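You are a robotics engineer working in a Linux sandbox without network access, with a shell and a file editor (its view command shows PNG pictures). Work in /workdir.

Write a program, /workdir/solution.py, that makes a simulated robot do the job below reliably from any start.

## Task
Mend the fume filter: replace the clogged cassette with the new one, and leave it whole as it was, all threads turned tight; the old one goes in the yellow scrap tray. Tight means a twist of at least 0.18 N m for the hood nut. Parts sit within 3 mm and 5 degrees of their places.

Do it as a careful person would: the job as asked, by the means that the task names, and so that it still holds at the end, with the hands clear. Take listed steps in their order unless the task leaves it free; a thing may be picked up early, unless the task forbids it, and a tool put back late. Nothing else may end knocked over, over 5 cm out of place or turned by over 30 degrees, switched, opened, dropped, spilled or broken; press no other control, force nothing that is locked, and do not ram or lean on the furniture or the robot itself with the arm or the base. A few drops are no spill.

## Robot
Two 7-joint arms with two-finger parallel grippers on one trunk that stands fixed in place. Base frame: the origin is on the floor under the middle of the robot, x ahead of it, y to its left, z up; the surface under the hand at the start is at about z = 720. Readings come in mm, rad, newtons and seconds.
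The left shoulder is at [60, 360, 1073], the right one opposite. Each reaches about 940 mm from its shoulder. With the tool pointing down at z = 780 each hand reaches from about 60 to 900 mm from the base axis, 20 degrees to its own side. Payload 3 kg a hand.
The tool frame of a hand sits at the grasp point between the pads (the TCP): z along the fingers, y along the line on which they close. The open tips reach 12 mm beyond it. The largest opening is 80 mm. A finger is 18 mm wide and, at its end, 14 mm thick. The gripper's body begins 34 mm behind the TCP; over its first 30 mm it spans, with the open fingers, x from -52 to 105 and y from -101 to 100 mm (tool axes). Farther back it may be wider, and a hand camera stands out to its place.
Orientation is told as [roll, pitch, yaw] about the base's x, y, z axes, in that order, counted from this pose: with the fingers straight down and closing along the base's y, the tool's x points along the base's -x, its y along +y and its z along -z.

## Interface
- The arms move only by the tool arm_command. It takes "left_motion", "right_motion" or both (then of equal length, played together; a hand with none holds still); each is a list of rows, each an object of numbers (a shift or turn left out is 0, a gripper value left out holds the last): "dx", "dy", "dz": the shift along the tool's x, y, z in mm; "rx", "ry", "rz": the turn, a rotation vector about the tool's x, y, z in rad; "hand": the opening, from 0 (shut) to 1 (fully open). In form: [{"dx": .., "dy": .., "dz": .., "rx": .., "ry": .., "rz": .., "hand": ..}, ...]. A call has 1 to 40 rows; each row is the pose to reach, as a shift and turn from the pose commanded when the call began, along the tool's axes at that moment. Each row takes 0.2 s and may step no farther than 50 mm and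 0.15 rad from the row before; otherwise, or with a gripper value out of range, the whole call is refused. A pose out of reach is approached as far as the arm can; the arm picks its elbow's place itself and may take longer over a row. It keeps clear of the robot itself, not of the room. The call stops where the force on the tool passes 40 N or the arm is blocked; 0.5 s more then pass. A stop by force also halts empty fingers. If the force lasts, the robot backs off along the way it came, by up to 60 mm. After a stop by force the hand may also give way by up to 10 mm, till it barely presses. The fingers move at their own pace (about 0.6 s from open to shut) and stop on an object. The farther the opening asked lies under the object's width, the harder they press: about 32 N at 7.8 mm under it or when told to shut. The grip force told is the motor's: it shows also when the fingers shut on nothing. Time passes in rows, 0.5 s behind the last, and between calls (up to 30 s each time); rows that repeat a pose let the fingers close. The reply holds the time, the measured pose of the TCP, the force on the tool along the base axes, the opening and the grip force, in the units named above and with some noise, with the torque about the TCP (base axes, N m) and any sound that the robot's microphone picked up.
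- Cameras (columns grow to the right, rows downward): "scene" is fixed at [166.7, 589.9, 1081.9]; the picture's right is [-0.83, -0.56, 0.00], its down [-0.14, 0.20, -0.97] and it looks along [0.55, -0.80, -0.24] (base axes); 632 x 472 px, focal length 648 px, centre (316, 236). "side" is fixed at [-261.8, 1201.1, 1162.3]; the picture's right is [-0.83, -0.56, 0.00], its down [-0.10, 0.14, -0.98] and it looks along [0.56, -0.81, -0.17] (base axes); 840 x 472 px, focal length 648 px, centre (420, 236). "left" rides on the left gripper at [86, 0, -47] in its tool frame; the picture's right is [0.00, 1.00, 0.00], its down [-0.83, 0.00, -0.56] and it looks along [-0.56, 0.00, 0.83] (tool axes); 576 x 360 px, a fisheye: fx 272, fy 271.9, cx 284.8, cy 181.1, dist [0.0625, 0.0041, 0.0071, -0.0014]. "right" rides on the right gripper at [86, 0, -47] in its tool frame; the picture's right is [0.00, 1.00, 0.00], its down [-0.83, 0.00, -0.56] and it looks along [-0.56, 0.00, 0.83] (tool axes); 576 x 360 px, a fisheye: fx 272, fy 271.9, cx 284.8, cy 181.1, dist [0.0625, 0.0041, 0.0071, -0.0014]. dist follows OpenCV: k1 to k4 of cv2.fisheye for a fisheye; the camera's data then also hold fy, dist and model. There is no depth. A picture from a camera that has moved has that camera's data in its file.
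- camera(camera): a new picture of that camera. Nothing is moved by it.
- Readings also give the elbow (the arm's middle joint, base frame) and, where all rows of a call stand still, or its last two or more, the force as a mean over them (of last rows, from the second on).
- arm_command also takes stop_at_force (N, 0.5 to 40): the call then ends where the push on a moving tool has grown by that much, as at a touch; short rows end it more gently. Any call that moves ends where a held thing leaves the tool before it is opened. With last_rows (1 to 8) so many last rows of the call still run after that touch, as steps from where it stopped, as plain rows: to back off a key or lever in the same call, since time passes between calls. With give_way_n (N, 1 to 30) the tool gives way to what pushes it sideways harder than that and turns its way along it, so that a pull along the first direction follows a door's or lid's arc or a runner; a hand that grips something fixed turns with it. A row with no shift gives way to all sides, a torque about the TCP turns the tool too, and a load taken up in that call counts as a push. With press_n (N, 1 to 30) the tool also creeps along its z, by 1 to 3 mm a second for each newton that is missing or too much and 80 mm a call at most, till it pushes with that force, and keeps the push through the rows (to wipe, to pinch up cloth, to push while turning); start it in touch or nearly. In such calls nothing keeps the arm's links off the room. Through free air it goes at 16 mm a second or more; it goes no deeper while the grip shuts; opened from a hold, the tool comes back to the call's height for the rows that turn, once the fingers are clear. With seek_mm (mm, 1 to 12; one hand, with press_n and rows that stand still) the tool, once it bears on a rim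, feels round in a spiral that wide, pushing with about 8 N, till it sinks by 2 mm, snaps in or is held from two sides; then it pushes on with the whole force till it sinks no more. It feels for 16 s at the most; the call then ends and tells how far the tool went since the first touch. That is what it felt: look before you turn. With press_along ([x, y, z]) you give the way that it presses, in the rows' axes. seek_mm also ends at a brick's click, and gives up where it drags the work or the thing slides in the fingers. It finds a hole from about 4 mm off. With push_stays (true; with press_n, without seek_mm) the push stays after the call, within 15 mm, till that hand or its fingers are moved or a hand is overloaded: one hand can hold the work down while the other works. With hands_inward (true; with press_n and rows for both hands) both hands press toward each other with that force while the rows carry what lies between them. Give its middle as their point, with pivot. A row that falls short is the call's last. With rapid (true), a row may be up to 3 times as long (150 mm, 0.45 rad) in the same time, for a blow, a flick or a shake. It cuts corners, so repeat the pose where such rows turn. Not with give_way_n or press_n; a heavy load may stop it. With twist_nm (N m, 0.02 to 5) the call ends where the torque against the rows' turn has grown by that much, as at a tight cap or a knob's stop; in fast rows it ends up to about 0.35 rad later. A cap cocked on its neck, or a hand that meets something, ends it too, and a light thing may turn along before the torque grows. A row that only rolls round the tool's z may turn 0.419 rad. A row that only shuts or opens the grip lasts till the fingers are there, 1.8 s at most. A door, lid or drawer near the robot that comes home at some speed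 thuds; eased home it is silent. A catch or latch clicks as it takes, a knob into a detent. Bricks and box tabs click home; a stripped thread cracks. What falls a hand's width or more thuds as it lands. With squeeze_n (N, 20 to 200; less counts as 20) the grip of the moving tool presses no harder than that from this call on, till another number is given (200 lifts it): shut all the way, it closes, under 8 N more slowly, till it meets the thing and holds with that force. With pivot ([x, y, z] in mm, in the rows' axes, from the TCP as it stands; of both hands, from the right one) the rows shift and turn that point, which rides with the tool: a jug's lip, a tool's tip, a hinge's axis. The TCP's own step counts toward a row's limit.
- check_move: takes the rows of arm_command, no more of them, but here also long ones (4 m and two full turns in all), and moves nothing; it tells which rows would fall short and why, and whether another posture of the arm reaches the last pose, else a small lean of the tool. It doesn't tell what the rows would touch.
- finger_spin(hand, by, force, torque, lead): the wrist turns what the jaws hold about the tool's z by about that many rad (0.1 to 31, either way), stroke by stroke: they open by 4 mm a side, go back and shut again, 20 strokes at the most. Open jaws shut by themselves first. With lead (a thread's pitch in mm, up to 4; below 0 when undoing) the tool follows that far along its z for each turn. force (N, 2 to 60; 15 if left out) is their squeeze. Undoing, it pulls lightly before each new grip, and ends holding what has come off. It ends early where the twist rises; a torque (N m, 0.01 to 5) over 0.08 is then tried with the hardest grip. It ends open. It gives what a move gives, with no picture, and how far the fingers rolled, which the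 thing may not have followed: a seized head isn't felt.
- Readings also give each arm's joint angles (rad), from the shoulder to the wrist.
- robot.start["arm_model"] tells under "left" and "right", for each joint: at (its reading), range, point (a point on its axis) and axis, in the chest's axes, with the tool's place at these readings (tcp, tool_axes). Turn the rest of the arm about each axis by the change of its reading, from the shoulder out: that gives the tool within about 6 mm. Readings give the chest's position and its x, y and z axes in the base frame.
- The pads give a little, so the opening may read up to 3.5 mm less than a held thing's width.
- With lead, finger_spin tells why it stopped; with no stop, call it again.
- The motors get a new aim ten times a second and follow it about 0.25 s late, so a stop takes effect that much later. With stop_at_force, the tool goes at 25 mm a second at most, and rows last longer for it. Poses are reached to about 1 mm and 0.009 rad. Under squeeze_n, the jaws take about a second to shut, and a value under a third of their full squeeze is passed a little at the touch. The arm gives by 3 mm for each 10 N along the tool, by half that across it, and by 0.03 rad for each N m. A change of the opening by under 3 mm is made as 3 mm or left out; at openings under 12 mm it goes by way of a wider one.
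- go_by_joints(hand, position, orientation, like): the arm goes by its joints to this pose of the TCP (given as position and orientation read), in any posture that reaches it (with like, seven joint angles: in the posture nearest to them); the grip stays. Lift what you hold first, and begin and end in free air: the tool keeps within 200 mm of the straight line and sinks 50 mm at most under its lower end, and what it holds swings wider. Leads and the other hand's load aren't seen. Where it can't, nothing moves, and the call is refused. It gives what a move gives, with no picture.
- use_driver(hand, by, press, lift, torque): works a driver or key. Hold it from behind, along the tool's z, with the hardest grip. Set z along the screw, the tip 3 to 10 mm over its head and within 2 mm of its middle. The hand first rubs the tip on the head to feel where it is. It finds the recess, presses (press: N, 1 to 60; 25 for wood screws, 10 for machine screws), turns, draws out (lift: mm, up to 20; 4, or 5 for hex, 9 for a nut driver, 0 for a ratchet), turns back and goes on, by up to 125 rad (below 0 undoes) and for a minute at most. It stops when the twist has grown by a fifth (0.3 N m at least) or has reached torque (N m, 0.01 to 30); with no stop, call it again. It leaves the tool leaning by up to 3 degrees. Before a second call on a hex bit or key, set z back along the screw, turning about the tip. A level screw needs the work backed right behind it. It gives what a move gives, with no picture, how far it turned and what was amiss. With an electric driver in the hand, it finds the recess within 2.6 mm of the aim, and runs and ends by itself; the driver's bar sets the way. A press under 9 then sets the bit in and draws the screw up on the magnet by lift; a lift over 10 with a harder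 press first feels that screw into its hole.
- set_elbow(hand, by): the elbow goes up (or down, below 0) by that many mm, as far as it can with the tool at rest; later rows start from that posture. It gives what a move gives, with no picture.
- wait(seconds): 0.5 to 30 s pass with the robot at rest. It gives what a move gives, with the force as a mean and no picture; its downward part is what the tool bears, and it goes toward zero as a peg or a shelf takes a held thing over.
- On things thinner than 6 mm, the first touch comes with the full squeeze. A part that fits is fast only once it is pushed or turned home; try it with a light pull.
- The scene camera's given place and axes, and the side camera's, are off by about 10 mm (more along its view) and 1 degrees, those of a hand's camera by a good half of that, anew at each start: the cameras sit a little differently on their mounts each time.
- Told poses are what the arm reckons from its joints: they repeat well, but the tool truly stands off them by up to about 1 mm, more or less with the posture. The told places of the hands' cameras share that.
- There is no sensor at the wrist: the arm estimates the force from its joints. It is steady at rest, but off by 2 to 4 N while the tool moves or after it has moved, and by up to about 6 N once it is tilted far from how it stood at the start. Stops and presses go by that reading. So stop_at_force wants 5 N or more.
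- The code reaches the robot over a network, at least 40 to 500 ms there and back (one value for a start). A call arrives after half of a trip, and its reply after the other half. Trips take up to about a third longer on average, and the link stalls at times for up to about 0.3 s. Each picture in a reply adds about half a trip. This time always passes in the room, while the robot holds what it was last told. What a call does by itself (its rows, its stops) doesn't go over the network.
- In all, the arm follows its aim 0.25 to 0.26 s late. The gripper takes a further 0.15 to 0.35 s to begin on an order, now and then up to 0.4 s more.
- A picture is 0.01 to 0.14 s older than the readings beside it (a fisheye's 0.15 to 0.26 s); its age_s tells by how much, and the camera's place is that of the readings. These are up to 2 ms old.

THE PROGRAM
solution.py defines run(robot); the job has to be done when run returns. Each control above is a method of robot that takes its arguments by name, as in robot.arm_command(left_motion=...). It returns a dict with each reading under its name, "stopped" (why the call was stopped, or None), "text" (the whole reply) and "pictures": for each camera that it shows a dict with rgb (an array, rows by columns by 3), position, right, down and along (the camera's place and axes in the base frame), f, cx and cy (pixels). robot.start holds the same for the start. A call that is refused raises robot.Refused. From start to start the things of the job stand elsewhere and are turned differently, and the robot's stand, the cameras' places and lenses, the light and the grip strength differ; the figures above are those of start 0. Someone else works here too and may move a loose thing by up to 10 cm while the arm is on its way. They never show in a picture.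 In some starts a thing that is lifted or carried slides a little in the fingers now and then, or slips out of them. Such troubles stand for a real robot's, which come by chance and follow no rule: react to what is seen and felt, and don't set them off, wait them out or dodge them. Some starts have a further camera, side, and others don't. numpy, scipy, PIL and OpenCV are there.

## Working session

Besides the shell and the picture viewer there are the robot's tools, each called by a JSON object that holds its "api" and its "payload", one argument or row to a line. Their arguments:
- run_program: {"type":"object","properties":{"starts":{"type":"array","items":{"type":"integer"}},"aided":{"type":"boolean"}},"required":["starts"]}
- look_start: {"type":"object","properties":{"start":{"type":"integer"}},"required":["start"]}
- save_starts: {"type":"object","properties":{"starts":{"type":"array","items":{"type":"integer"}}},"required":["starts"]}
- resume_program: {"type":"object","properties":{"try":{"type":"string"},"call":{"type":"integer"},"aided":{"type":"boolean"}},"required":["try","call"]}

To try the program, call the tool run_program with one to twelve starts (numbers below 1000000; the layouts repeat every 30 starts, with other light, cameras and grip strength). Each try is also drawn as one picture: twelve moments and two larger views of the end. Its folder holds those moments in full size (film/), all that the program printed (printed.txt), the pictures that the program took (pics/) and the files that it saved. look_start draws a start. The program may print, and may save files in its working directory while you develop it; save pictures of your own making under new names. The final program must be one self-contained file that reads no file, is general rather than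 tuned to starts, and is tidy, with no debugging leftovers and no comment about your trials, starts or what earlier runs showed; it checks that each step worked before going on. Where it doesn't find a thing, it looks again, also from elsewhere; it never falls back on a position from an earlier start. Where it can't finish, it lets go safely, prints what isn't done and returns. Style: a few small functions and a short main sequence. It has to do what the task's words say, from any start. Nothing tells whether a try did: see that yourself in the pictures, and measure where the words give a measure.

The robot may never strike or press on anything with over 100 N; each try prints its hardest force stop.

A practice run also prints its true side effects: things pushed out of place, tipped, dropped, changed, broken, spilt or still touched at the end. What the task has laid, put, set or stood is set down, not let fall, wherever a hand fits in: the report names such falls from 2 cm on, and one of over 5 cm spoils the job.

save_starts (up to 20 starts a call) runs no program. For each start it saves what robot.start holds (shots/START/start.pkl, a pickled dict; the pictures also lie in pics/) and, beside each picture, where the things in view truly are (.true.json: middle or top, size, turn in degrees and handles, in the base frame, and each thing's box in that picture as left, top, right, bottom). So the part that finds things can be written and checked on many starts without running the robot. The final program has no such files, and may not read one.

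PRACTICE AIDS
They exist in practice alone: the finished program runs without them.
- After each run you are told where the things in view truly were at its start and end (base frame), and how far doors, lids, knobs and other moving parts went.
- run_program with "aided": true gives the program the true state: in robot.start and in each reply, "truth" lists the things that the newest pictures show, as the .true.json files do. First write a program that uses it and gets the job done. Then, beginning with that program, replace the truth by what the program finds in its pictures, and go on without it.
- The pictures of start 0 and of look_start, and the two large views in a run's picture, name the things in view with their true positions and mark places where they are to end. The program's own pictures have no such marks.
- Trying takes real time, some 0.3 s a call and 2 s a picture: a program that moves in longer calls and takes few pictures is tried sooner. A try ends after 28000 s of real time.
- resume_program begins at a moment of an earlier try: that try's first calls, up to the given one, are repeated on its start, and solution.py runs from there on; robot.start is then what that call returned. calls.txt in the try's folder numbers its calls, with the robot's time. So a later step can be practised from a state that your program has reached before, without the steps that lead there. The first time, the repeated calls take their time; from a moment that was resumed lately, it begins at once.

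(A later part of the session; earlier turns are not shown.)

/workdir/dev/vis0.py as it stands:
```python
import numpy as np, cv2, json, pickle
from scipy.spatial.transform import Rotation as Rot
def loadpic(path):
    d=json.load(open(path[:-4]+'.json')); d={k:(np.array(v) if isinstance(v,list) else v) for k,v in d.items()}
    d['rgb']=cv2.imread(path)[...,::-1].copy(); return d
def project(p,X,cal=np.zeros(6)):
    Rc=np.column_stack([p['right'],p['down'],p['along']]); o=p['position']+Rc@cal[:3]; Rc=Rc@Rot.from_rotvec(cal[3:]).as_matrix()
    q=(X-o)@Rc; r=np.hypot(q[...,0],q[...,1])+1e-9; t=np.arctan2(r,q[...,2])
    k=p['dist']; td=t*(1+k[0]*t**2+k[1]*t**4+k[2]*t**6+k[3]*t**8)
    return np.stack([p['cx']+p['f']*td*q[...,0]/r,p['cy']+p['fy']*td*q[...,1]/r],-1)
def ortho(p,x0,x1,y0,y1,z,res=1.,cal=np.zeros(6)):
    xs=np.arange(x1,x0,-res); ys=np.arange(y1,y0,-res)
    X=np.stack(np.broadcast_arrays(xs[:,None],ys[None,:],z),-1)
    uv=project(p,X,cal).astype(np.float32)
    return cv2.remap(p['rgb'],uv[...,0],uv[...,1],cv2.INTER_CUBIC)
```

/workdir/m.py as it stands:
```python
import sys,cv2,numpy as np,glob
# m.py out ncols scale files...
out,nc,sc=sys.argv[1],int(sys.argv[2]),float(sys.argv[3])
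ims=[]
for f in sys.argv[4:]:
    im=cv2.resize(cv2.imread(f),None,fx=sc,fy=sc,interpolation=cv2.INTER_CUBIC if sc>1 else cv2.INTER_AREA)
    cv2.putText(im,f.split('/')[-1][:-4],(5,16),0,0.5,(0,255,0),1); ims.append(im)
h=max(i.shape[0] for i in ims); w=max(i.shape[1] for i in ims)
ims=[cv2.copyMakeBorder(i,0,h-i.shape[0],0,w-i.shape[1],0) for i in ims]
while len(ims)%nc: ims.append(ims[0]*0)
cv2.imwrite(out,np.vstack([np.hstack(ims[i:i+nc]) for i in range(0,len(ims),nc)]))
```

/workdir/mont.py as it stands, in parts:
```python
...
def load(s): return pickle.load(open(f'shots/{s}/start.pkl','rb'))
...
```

View /workdir/v/a.png

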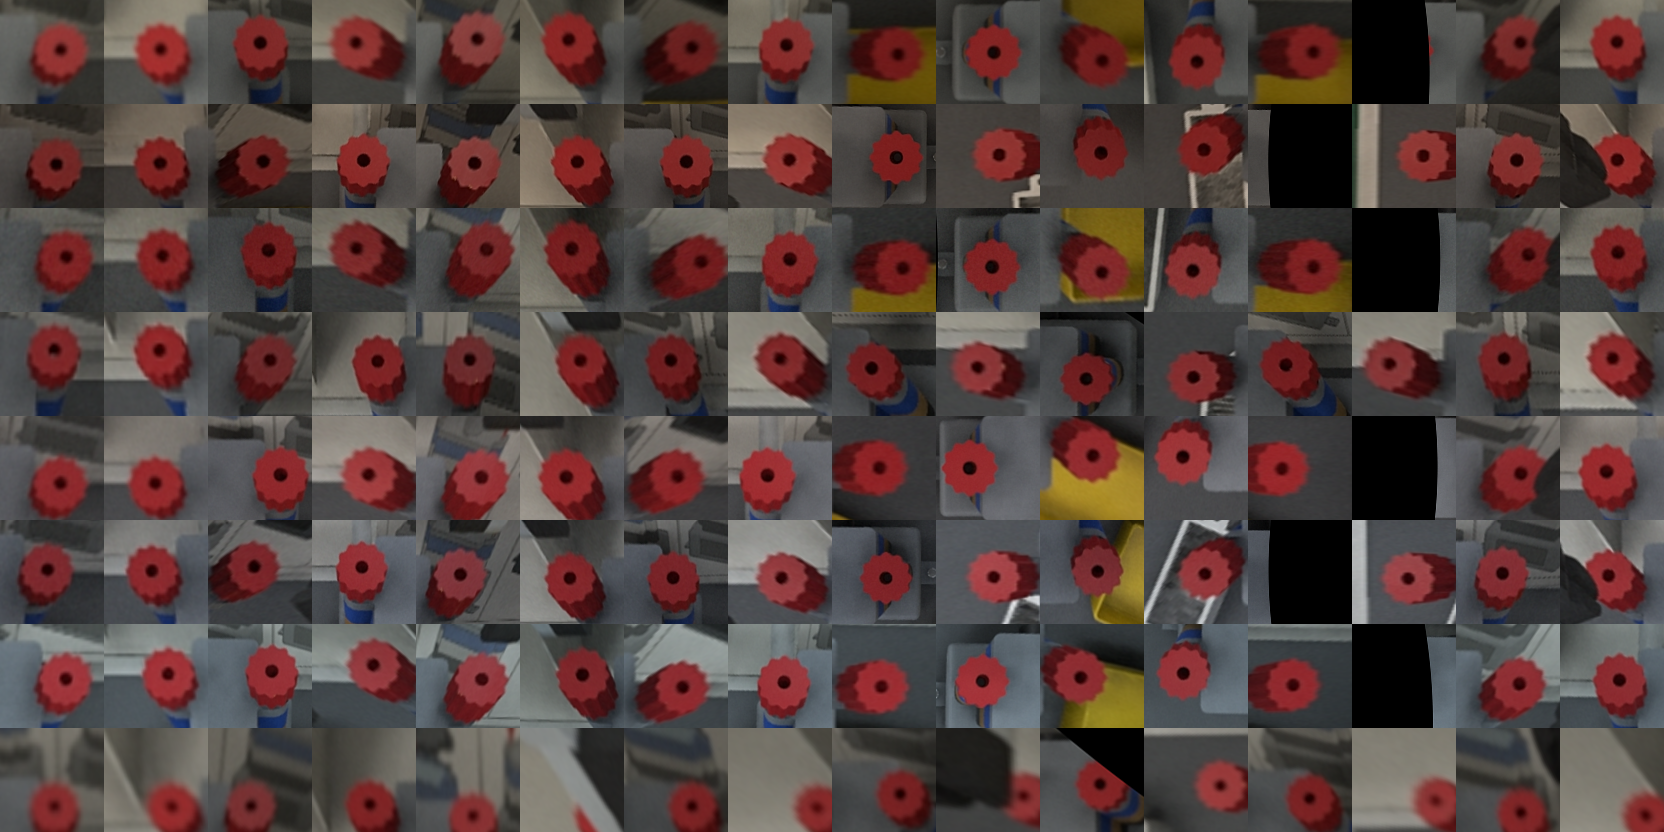

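```bash
cd /workdir; cat > t3.py <<'E'
import sys,glob; sys.path.insert(0,'dev')
from vis0 import *
from scipy.optimize import least_squares
def ring(r0,r1,res,R=14):
    n=int(R/res); d=np.hypot(*np.mgrid[-n:n+1,-n:n+1])*res
    k=np.clip((r1-d)/res+.5,0,1)*np.clip((d-r0)/res+.5,0,1); return (k/k.sum()).astype(np.float32)
def hole(p,x,y,z,span,cal=np.zeros(6),res=0.5):
    im=ortho(p,x-span,x+span,y-span,y+span,z,res,cal).astype(np.float32)
    red=im[...,0]-im[...,1:].max(-1)
    isred=np.clip((red/(im[...,0]+12)-0.2)/0.2,0,1)
    f=lambda a,r0,r1:cv2.filter2D(a,-1,ring(r0,r1,res),borderType=cv2.BORDER_CONSTANT)
    top=f(im[...,0],4.5,8); dip=(top-f(im[...,0],-1,2.8))/(top+5)
    sc=f(isred,4.5,11)**4*dip
    i,j=np.unravel_index(sc.argmax(),sc.shape); s=sc[i,j]
    I,J=np.mgrid[:im.shape[0],:im.shape[1]]
    for k in range(4):
        w=np.clip(0.85*top[int(round(i)),int(round(j))]-im[...,0],0,None)*(np.hypot(I-i,J-j)*res<5)
        if w.sum()==0: return None,0
        i,j=(w*I).sum()/w.sum(),(w*J).sum()/w.sum()
    return np.array([x+span-i*res,y+span-j*res,z]),s
C={0:(725,-30),3:(775,120),7:(675,70),21:(825,170)}
if __name__=='__main__':
 for s in (0,3,7,21):
  for side in ('left','right'):
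    obs=[]; x,y=C[s]; ss=[]
    for v,f in enumerate(sorted(glob.glob(f'runs/011_start{s}/pics/*_{side}.png'))[:9]):
        p=loadpic(f)
        for k,d in enumerate((-66,66)):
            X,sc=hole(p,x,y+d,853,40); ss.append(round(float(sc),2))
            if sc>0.15: obs.append((v,p,k,project(p,X)))
    print(s,side,ss)
    def res(q,obs,prior=True):
        N=[np.array([q[6]-d*np.sin(q[8]),q[7]+d*np.cos(q[8]),853+q[9]]) for d in (-66,66)]
        r=[(project(p,N[k],q[:6])-uv)*np.linalg.norm(N[k]-p['position'])/272/0.4 for v,p,k,uv in obs]
        return np.r_[np.concatenate(r),q[:3]/5,q[3:6]/0.012,q[9]/0.7]
    for sel in (range(9),(0,2,3,4,5,6),(0,2,4,6),(0,2,4,5),(0,3,5),(0,5)):
        o=[a for a in obs if a[0] in sel]
        q=least_squares(res,np.r_[np.zeros(6),x,y,0,0],args=(o,),loss='soft_l1',x_scale=[1,1,1,.01,.01,.01,1,1,.01,1]).x
        r=res(q,o)[:-7]*0.4
        print('   ',len(o),'cal',q[:3].round(1),np.degrees(q[3:6]).round(2),'err',(q[6:8]-[x,y]).round(2),np.degrees(q[8]).round(2),q[9].round(2),'rms',r.std().round(2),abs(r).max().round(2))
E
python3 t3.py
```

```text
0 left [0.23, 0.33, 0.51, 0.5, 0.72, 0.55, 0.61, 0.6, 0.56, 0.68, 0.5, 0.76, 0.5, 0.67, 0.5, 0.0, 0.39, 0.6]
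    17 cal [ 0.1 -6.1  3.9] [-0.91  0.25  0.05] err [ 0.1  -1.12] -0.14 -0.48 rms 0.42 0.94
    12 cal [-0.2 -4.6  2.9] [-0.43  0.33 -0.28] err [ 0.11 -0.71] 0.21 0.08 rms 0.28 0.62
    8 cal [ 0.1 -4.6  2.7] [-0.42  0.28 -0.29] err [ 0.09 -0.91] 0.19 0.08 rms 0.2 0.46
    8 cal [ 0.1 -4.1  2.6] [-0.28  0.33 -0.38] err [ 0.34 -0.63] 0.18 0.07 rms 0.17 0.44
    6 cal [-0.6 -4.4  2.7] [-0.35  0.4  -0.32] err [-0.03 -0.41] 0.23 0.08 rms 0.1 0.21
    4 cal [-0.9 -1.3  3.1] [0.09 0.11 0.04] err [-1.09 -2.52] -0.28 0.06 rms 0.09 0.14
0 right [0.14, 0.35, 0.7, 0.65, 0.73, 0.76, 0.72, 0.68, 0.78, 0.62, 0.79, 0.63, 0.71, 0.6, 0.0, 0.6, 0.73, 0.48]
    16 cal [-0.1  2.2  3. ] [-0.12  0.06 -0.22] err [ 0.03 -2.32] -0.17 -0.4 rms 0.33 1.25
    11 cal [-0.3  3.1  2.4] [0.15 0.12 0.03] err [ 0.04 -2.5 ] -0.49 0.0 rms 0.17 0.5
    7 cal [-0.4  2.9  2.6] [ 0.09  0.14 -0.03] err [-0.03 -2.44] -0.42 0.01 rms 0.18 0.4
    7 cal [-0.4  3.4  2.6] [0.25 0.19 0.08] err [ 0.07 -2.3 ] -0.48 0.01 rms 0.13 0.28
    5 cal [-0.2  3.1  2.2] [0.18 0.1  0.06] err [ 0.06 -2.55] -0.52 0.0 rms 0.06 0.12
    3 cal [0.1 1.4 1.8] [-0.09 -0.11  0.13] err [ 0.32 -3.66] -0.74 0.01 rms 0.01 0.01
3 left [0.21, 0.29, 0.53, 0.53, 0.64, 0.57, 0.49, 0.59, 0.49, 0.66, 0.54, 0.8, 0.61, 0.76, 0.52, 0.0, 0.49, 0.61]
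    17 cal [ 2.5 -2.8  5.5] [-0.07  0.1  -0.33] err [-0.66 -1.76] 0.11 0.13 rms 0.45 1.51
    12 cal [ 2.6 -2.8  5.4] [-0.04  0.08 -0.38] err [-0.68 -1.75] 0.15 0.09 rms 0.47 1.52
    8 cal [ 2.9 -2.7  5.1] [ 0.    0.03 -0.38] err [-0.72 -2.  ] 0.13 0.08 rms 0.41 1.24
    8 cal [ 2.9 -3.1  5.8] [-0.09  0.03 -0.35] err [-0.75 -1.76] 0.02 0.07 rms 0.39 1.08
    6 cal [ 1.8 -3.2  5.7] [-0.14  0.18 -0.28] err [-1.25 -1.61] 0.14 0.09 rms 0.11 0.28
    4 cal [ 1.8 -2.2  6.5] [-0.07  0.02 -0.11] err [-1.67 -2.72] -0.09 0.09 rms 0.1 0.13
3 right [0.26, 0.25, 0.58, 0.54, 0.54, 0.61, 0.65, 0.55, 0.66, 0.56, 0.72, 0.61, 0.77, 0.69, 0.65, 0.55, 0.67, 0.57]
    18 cal [-0.5 -3.9 -6.4] [ 0.33  0.3  -0.01] err [-0.55 -0.32] -0.02 -0.52 rms 0.52 1.34
    12 cal [-0.4 -4.  -6.6] [ 0.17  0.3  -0.23] err [-1.19 -0.03] 0.17 0.02 rms 0.41 0.92
    8 cal [-0.3 -4.4 -6. ] [ 0.06  0.27 -0.27] err [-1.15 -0.21] 0.2 -0.01 rms 0.33 0.76
    8 cal [-0.7 -4.6 -6.2] [ 0.09  0.33 -0.26] err [-1.33 -0.05] 0.36 0.01 rms 0.46 1.3
    6 cal [ 0.1 -3.5 -7.2] [ 0.38  0.31 -0.13] err [-1.89  0.22] 0.25 -0.03 rms 0.09 0.16
    4 cal [-0.1 -4.9 -6. ] [ 0.14  0.32 -0.2 ] err [-2.22 -0.21] 0.22 -0.02 rms 0.02 0.03
7 left [0.29, 0.41, 0.52, 0.53, 0.68, 0.58, 0.55, 0.62, 0.52, 0.67, 0.53, 0.82, 0.6, 0.73, 0.52, 0.0, 0.49, 0.64]
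    17 cal [ 1.   5.1 12. ] [-0.25 -0.14 -0.34] err [ 0.65 -1.14] 0.24 -0.33 rms 0.34 0.66
    12 cal [ 0.8  5.1 11.8] [-0.38 -0.13 -0.17] err [ 0.61 -1.12] 0.11 0.06 rms 0.25 0.49
    8 cal [ 1.   4.7 11.9] [-0.5  -0.13 -0.07] err [ 0.68 -0.98] -0.01 0.05 rms 0.19 0.6
    8 cal [ 0.7  5.1 11.9] [-0.33 -0.17 -0.28] err [ 0.66 -1.37] 0.17 0.04 rms 0.13 0.25
    6 cal [ 0.3  5.2 11.8] [-0.33 -0.14 -0.12] err [ 0.21 -1.57] 0.08 0.04 rms 0.05 0.09
    4 cal [-0.1  4.8 11.5] [-0.29  0.   -0.34] err [ 0.13 -0.98] 0.32 0.04 rms 0.04 0.07
7 right [0.38, 0.31, 0.62, 0.6, 0.67, 0.67, 0.65, 0.63, 0.68, 0.6, 0.77, 0.62, 0.73, 0.63, 0.0, 0.62, 0.7, 0.5]
    17 cal [-5.1  1.1 -1.5] [0.2  0.59 0.53] err [ 0.84 -0.64] -0.17 -0.27 rms 0.44 1.31
    12 cal [-4.9  1.5 -1.8] [0.23 0.58 0.52] err [ 0.7  -0.64] -0.19 -0.03 rms 0.29 0.89
    8 cal [-4.8  0.7 -1.9] [0.04 0.55 0.42] err [ 0.85 -0.69] -0.05 -0.03 rms 0.22 0.65
    8 cal [-5.1  0.6 -1.7] [-0.02  0.55  0.36] err [ 0.89 -0.97] -0.11 -0.03 rms 0.15 0.36
    6 cal [-4.8  1.4 -1.3] [0.04 0.64 0.22] err [ 0.49 -0.09] 0.13 -0.03 rms 0.09 0.17
    4 cal [-4.   0.7 -1.8] [0.04 0.48 0.3 ] err [ 0.08 -0.93] -0.08 -0.03 rms 0.1 0.17
21 left [0.16, 0.19, 0.56, 0.55, 0.63, 0.6, 0.56, 0.68, 0.6, 0.68, 0.54, 0.76, 0.66, 0.76, 0.55, 0.0, 0.59, 0.68]
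    17 cal [3.6 2.5 2.2] [ 0.22  0.73 -0.74] err [1.54 0.5 ] -0.16 0.13 rms 0.25 0.57
    12 cal [3.6 2.3 2.4] [ 0.19  0.74 -0.71] err [1.47 0.44] -0.21 0.02 rms 0.19 0.36
    8 cal [3.6 2.4 2.2] [ 0.21  0.74 -0.72] err [1.37 0.51] -0.15 0.01 rms 0.13 0.27
    8 cal [3.4 2.4 2.4] [ 0.21  0.74 -0.75] err [1.46 0.44] -0.23 0.02 rms 0.14 0.36
    6 cal [3.5 2.4 2.8] [ 0.14  0.75 -0.6 ] err [1.74 0.15] -0.35 0.02 rms 0.04 0.07
    4 cal [4.6 3.2 3.6] [ 0.12  0.6  -0.35] err [ 2.37 -0.98] -0.63 0.02 rms 0.02 0.04
21 right [0.26, 0.18, 0.33, 0.31, 0.44, 0.45, 0.34, 0.0, 0.42, 0.25, 0.49, 0.22, 0.46, 0.45, 0.5, 0.25, 0.43, 0.34]
    17 cal [  0.8   5.4 -10.2] [-0.63  0.   -0.09] err [-0.27  0.11] 0.19 -0.31 rms 0.74 2.56
    11 cal [  1.1   6.4 -10.6] [-0.43 -0.08  0.09] err [ 0.23 -0.24] 0.07 -0.08 rms 0.84 2.93
    8 cal [  1.1   5.8 -11.2] [-0.58 -0.12  0.06] err [0.56 0.08] 0.07 -0.09 rms 0.88 2.59
    8 cal [-1.9  4.1 -8.1] [-0.97  0.43 -0.17] err [-0.15  0.59] 0.32 -0.08 rms 0.63 1.86
    5 cal [-1.1  4.7 -7.9] [-0.67  0.41 -0.12] err [-1.62 -0.12] 0.21 -0.11 rms 0.1 0.15
    4 cal [-0.8  2.4 -7.4] [-0.89  0.22  0.12] err [-1.49 -2.34] -0.21 -0.09 rms 0.04 0.06
```

```bash
cd /workdir; python3 m.py v/a.png 4 0.85 $(ls runs/005_start1/pics/*_left.png | head -24)
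```

```text
(no output)
```

View /workdir/v/a.png

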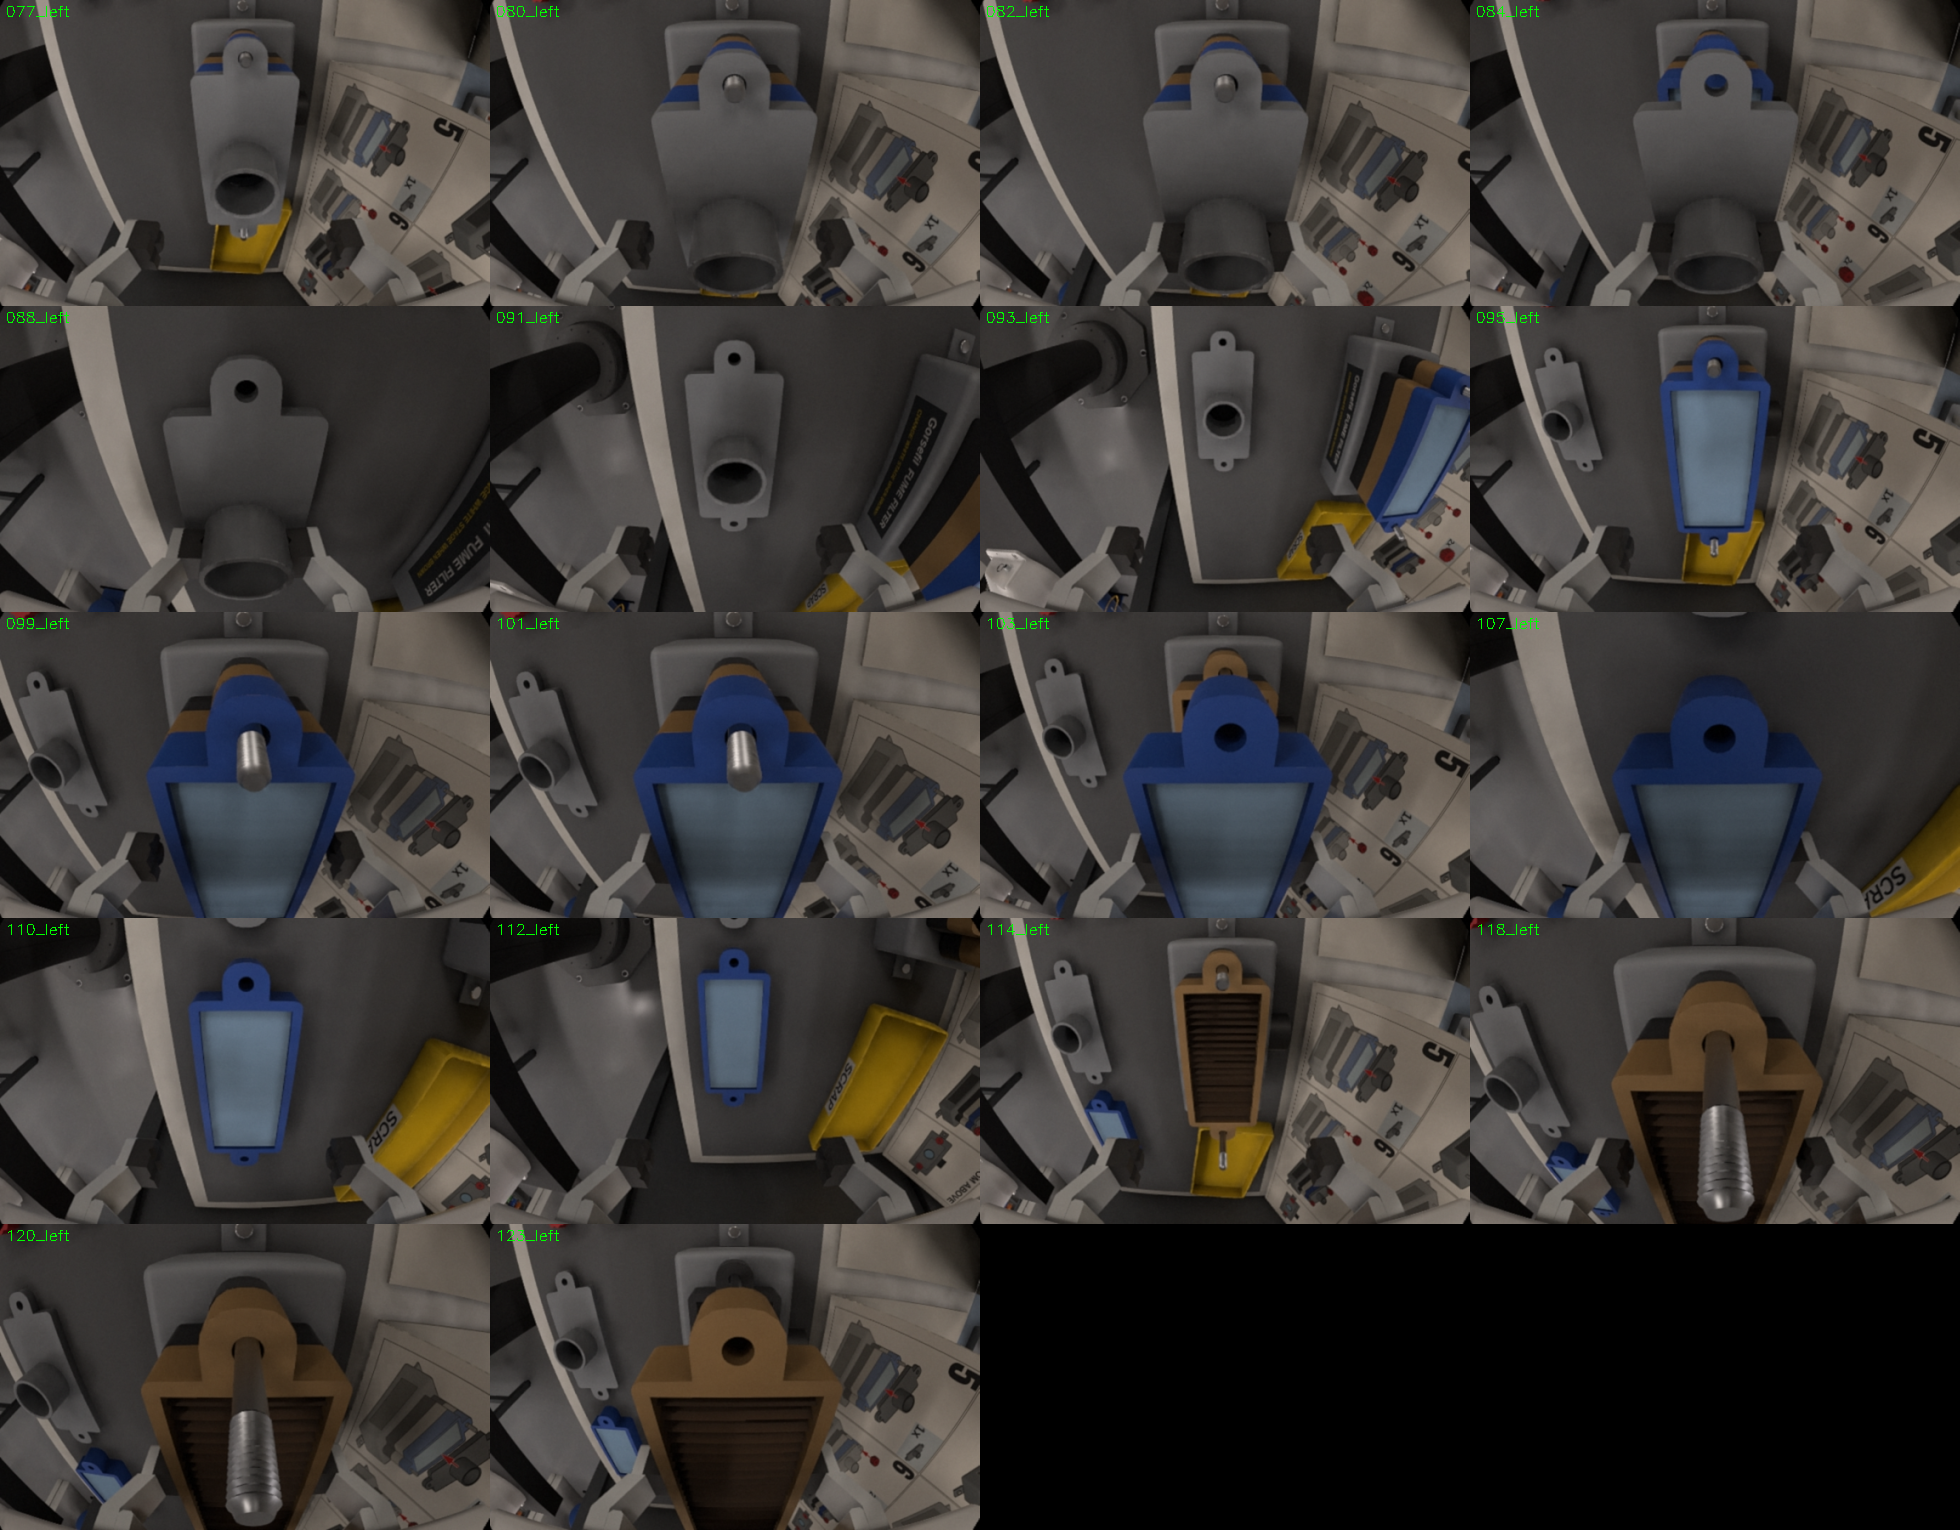

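```bash
cd /workdir; python3 - <<'E'
import pickle
d=pickle.load(open('shots/0/start.pkl','rb'))
print(d.keys())
for s in ('left','right'):
    print(s,[ (j['range']) for j in d['arm_model'][s]['joints']] if 'joints' in d['arm_model'][s] else d['arm_model'][s])
E
tail -30 runs/005_start1/printed.txt | cut -c1-250; ls runs/003_start1/pics runs/004_start1/pics | grep png | tr '\n' ' '
```

```text
dict_keys(['stopped', 'text', 'time_s', 'left_position', 'left_orientation', 'left_wrist_force', 'left_moment', 'left_grip_width', 'left_grasp_force', 'left_joint angles', 'left_elbow', 'right_position', 'right_orientation', 'right_wrist_force', 'right_moment', 'right_grip_width', 'right_grasp_force', 'right_joint angles', 'right_elbow', 'chest position', 'chest axes', 'pictures', 'arm_model'])
left {'at': [0.15882, 0.07697, 0.09198, 2.03052, -0.00838, 1.03446, 0.25412], 'range': [[-2.86234, 2.86234], [-1.72788, 1.72788], [-2.86234, 2.86234], [0.10472, 3.03687], [-2.86234, 2.86234], [-0.57596, 3.12414], [-3.64774, 2.07694]], 'point': [[60.0, 360.0, 0.0], [60.0, 360.0, 0.0], [84.0, 356.2, 315.1], [163.6, 335.7, 308.8], [524.1, 242.6, 183.5], [524.1, 242.6, 183.5], [609.2, 220.5, 76.5]], 'axis': [[0.0, 0.0, -1.0], [0.1581, 0.9874, 0.0], [-0.0758, 0.0121, -0.997], [0.2478, 0.9688, -0.0071], [-0.8319, 0.2165, 0.5109], [0.252, 0.9677, 0.0001], [-0.0001, -0.0001, 1.0]], 'slides': [False, False, False, False, False, False, False], 'tcp': [609.2, 220.5, -23.5], 'tool_axes': [[-1.0, 0.0005, -0.0001], [0.0005, 1.0, 0.0001], [0.0001, 0.0001, -1.0]]}
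right {'at': [0.10018, -0.28431, 0.07418, 2.44748, 0.02618, 0.98088, 0.16127], 'range': [[-2.86234, 2.86234], [-1.72788, 1.72788], [-2.86234, 2.86234], [0.10472, 3.03687], [-2.86234, 2.86234], [-0.57596, 3.12414], [-3.64774, 2.07694]], 'point': [[60.0, -360.0, 0.0], [60.0, -360.0, 0.0], [-28.2, -368.9, 303.3], [49.7, -354.9, 326.4], [409.5, -295.7, 180.2], [409.5, -295.7, 180.2], [496.1, -281.9, 73.0]], 'axis': [[0.0, 0.0, 1.0], [-0.1, 0.995, 0.0], [-0.2792, -0.028, 0.9598], [-0.1705, 0.9851, -0.0208], [0.8191, 0.1299, -0.5587], [-0.1561, 0.9877, 0.0009], [-0.0031, 0.0004, -1.0]], 'slides': [False, False, False, False, False, False, False], 'tcp': [495.7, -281.9, -27.0], 'tool_axes': [[-1.0, 0.0045, 0.0031], [0.0045, 1.0, 0.0004], [-0.0031, 0.0004, -1.0]]}
 fine left t 458.7 [675.6, 19.6, 852.9] [0.0, 0.0, -1.574] F [-1.0, 0.4, 0.4] M [-0.03, -0.01, -0.25] w 80.1 0.0 stop None
grip left t 461.7 [675.5, 19.7, 853.2] [0.0, 0.0, -1.574] F [-0.7, 0.8, 0.1] M [-0.07, 0.02, -0.23] w 35.1 30.9 stop None
go left t 464.0 [675.3, 19.4, 883.6] [0.0, 0.0, -1.574] F [-0.8, -1.1, -1.5] M [0.07, -0.11, -0.33] w 35.1 31.0 stop None
   TRUTH inlet hood [([675.0, 20.0, 877.0], -90.0, 0)]
go left t 466.7 [515.0, 20.4, 884.4] [-0.001, 0.0, -1.574] F [-0.3, -0.8, -1.6] M [0.11, 0.0, -0.11] w 35.1 31.2 stop None
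go left t 468.6 [515.6, 20.1, 753.9] [0.0, -0.002, -1.576] F [-2.3, 0.5, -0.5] M [-0.06, -0.22, -0.14] w 35.1 30.5 stop None
go left t 470.8 [515.0, 20.0, 742.9] [0.0, 0.0, -1.565] F [-2.6, -0.3, 0.3] M [-0.1, -0.26, -0.13] w 35.1 31.0 stop stopped in row 6 (left hand): the force on the tool changed by as much as was asked; the commanded pose now lies on the row's line, as
grip left t 473.4 [514.9, 19.9, 743.1] [0.005, 0.005, -1.566] F [-2.4, 0.4, -0.2] M [-0.15, -0.3, -0.19] w 80.1 0.1 stop None
go left t 474.7 [515.3, 20.8, 803.1] [-0.002, 0.0, -1.566] F [0.1, 0.3, -1.4] M [-0.1, 0.09, -0.22] w 80.1 0.0 stop None
   TRUTH inlet hood [([515.0, 21.0, 737.0], -90.0, 0)]
go left t 476.7 [514.6, 19.9, 889.9] [-0.002, -0.002, -1.574] F [-0.4, -0.7, -0.4] M [0.08, -0.06, -0.15] w 80.1 0.1 stop None
go left t 479.4 [675.6, 19.7, 890.5] [-0.003, 0.0, -1.574] F [-1.6, 0.0, 0.4] M [-0.08, -0.06, -0.2] w 80.1 0.1 stop None
go left t 481.4 [675.1, 22.0, 823.1] [0.0, -0.002, -1.574] F [-0.7, 0.0, 1.1] M [-0.06, -0.05, -0.01] w 80.1 0.0 stop None
 fine left t 482.5 [674.8, 22.1, 822.9] [0.005, 0.005, -1.565] F [-0.3, 0.3, 1.0] M [-0.09, 0.02, -0.07] w 80.1 0.0 stop None
grip left t 485.5 [674.9, 22.2, 822.9] [0.005, 0.005, -1.565] F [-0.3, 0.4, 1.0] M [-0.15, 0.0, -0.07] w 56.2 30.7 stop None
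go left t 488.5 [674.7, 22.1, 873.5] [0.005, 0.005, -1.565] F [-1.4, 1.3, -1.5] M [-0.15, -0.06, -0.18] w 56.2 31.1 stop None
   TRUTH fleece cassette [([674.0, 20.0, 870.0], -90.0, 0)]
go left t 491.5 [522.6, -136.9, 879.5] [-0.003, -0.003, -1.571] F [0.3, 0.5, -0.2] M [-0.03, 0.13, -0.17] w 56.2 31.3 stop None
go left t 493.4 [515.3, -145.1, 743.9] [0.002, 0.005, -1.571] F [-2.8, 0.6, -0.6] M [-0.04, -0.21, -0.06] w 55.9 31.1 stop None
go left t 495.7 [515.3, -145.2, 733.2] [0.004, -0.004, -1.569] F [-1.6, -0.6, 0.2] M [0.2, -0.18, -0.1] w 55.9 31.0 stop stopped in row 6 (left hand): the force on the tool changed by as much as was asked; the commanded pose now lies on the row's lin
grip left t 498.0 [515.4, -145.2, 733.2] [0.004, -0.004, -1.569] F [-1.5, -0.5, 0.5] M [0.18, -0.16, -0.1] w 80.1 0.0 stop None
go left t 499.3 [514.8, -144.7, 793.9] [-0.002, 0.002, -1.569] F [0.4, -0.1, -0.1] M [-0.08, -0.07, -0.18] w 80.1 0.0 stop None
   TRUTH fleece cassette [([515.0, -147.0, 730.0], -90.0, 0)]
go left t 501.6 [515.0, -145.8, 865.9] [-0.002, 0.002, -1.569] F [-0.8, -1.7, -0.5] M [0.07, -0.07, -0.26] w 80.1 0.1 stop None
go left t 504.6 [675.9, 19.4, 889.8] [-0.005, 0.0, -1.573] F [-0.4, -0.3, -0.5] M [-0.14, 0.04, -0.09] w 80.1 0.1 stop None
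go left t 506.7 [675.5, 22.0, 803.8] [0.004, -0.005, -1.573] F [-1.5, 0.1, -0.3] M [-0.14, -0.05, -0.25] w 80.1 0.0 stop None
 fine left t 507.8 [675.0, 22.2, 801.8] [-0.004, 0.003, -1.572] F [-2.1, 0.3, -0.3] M [-0.09, -0.12, -0.19] w 80.1 0.0 stop None
grip left t 510.6 [675.2, 22.3, 802.5] [-0.004, 0.002, -1.572] F [-1.8, 0.1, -0.5] M [-0.06, -0.09, -0.26] w 55.9 31.2 stop None
go left t 514.5 [674.3, 22.3, 872.0] [-0.004, 0.003, -1.572] F [-2.3, -0.1, -1.5] M [0.08, -0.2, -0.23] w 55.9 30.9 stop None
   TRUTH clogged cassette [([674.0, 20.0, 870.0], -90.0, 0)]
000_left.png 000_right.png 000_scene.png 000_side.png 004_left.png 010_left.png 013_left.png 017_left.png 020_left.png 021_scene.png 024_left.png 025_scene.png 027_scene.png 030_left.png 033_left.png 035_left.png 037_left.png 038_scene.png 040_left.png 045_left.png 049_left.png 054_left.png 057_left.png 060_left.png 064_left.png 069_left.png 074_left.png 
```

```bash
cd /workdir; cat > t4.py <<'E'
import sys,glob; sys.path.insert(0,'dev')
from t3 import *
import pickle
CAL={}
for s in (0,3,7,21):
  for side in ('left','right'):
    obs=[]; x,y=C[s]
    for v,f in enumerate(sorted(glob.glob(f'runs/011_start{s}/pics/*_{side}.png'))[:9]):
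        p=loadpic(f)
        for k,d in enumerate((-66,66)):
            X,sc=hole(p,x,y+d,853,40)
            if sc>0.15: obs.append((v,p,k,project(p,X)))
    def res(q,obs,prior=True):
        N=[np.array([q[6]-d*np.sin(q[8]),q[7]+d*np.cos(q[8]),853+q[9]]) for d in (-66,66)]
        r=[(project(p,N[k],q[:6])-uv)*np.linalg.norm(N[k]-p['position'])/272/0.4 for v,p,k,uv in obs]
        return np.r_[np.concatenate(r),q[:3]/5,q[3:6]/0.012,q[9]/0.7]
    q=least_squares(res,np.r_[np.zeros(6),x,y,0,0],args=(obs,),loss='soft_l1',x_scale=[1,1,1,.01,.01,.01,1,1,.01,1]).x
    CAL[s,side]=q[:6]
# start 1 from the pictures that show nuts in place
x,y=675,20; obs=[]
for f in sorted(glob.glob('runs/003_start1/pics/*_left.png')):
    p=loadpic(f)
    if p['position'][2]<925: continue
    for k,d in enumerate((-66,66)):
        X,sc=hole(p,x,y+d,853,30); print(f,k,sc,X)
        if sc>0.2: obs.append((0,p,k,project(p,X)))
q=least_squares(res,np.r_[np.zeros(6),x,y,0,0],args=(obs,),loss='soft_l1',x_scale=[1,1,1,.01,.01,.01,1,1,.01,1]).x
print(q.round(3),res(q,obs).round(1)); CAL[1,'left']=q[:6]
pickle.dump(CAL,open('dev/cal.pkl','wb'))
E
python3 t4.py
```

```text
runs/003_start1/pics/000_left.png 0 0.3380924 [675.11290778 -41.44380264 853.        ]
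runs/003_start1/pics/000_left.png 1 0.37419298 [674.06304196  88.68281975 853.        ]
runs/003_start1/pics/004_left.png 0 0.5552296 [672.09389599 -42.80640905 853.        ]
runs/003_start1/pics/004_left.png 1 0.5317986 [671.11204182  84.43103618 853.        ]
runs/003_start1/pics/010_left.png 0 0.5281269 [675.67236196 -38.99425194 853.        ]
runs/003_start1/pics/010_left.png 1 0.71426547 [675.45578886  86.91196578 853.        ]
runs/003_start1/pics/013_left.png 0 0.46912137 [676.23193977 -32.74392974 853.        ]
runs/003_start1/pics/013_left.png 1 0.61912525 [675.86299169  90.71912957 853.        ]
runs/003_start1/pics/017_left.png 0 0.5267656 [670.93636223 -35.11922287 853.        ]
runs/003_start1/pics/017_left.png 1 0.5212539 [669.62909708  87.77300854 853.        ]
[-1.41500e+00  2.03500e+00 -6.21000e+00 -1.00000e-03  4.00000e-03
  7.00000e-03  6.74823e+02  2.05600e+01 -1.00000e-03 -8.30000e-02] [-0.7 -0.1  0.8  0.2  0.4  0.4  0.2  0.2  0.3 -0.2 -0.2  0.1  0.  -0.4
 -0.1  0.2 -0.4 -0.1 -0.4 -0.2 -0.3  0.4 -1.2 -0.1  0.3  0.6 -0.1]
```

```bash
cd /workdir; cat > t5.py <<'E'
import sys,glob,pickle; sys.path.insert(0,'dev')
from vis0 import *
CAL=pickle.load(open('dev/cal.pkl','rb'))
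def part(f,cal,x,y,z,yaw,res=0.2,L=100,W=56):
    p=loadpic(f); a=np.radians(yaw); u,v=np.meshgrid(np.arange(-L,L,res),np.arange(W,-W,-res))
    X=np.stack([x+u*np.cos(a)-v*np.sin(a),y+u*np.sin(a)+v*np.cos(a),z+0*u],-1)
    uv=project(p,X,cal).astype(np.float32); im=cv2.remap(p['rgb'],uv[...,0],uv[...,1],cv2.INTER_CUBIC)
    im=np.clip(im*1.4,0,255).astype(np.uint8)
    for g in range(-100,101,10):
        for h in range(-50,51,10): cv2.circle(im,(int((g+L)/res),int((W-h)/res)),1,(0,255,0),-1)
    return im
c=CAL[1,'left']; r='runs/005_start1/pics/'
ims=[part(r+'091_left.png',c,515,20.6,728,-90),part(r+'110_left.png',c,515,-146.6,740,-90),
 part(r+'114_left.png',c,675,20,810,-90),part('runs/011_start0/pics/021_left.png',CAL[0,'left'],634,123,740,-175),
 part('runs/011_start0/pics/043_right.png',CAL[0,'right'],700,-266,745,-88),part(r+'107_left.png',c,515,-147,740,-90)]
cv2.imwrite('v/a.png',np.vstack([np.hstack(ims[i:i+2]) for i in (0,2,4)])[...,::-1])
E
python3 t5.py
```

```text
(no output)
```

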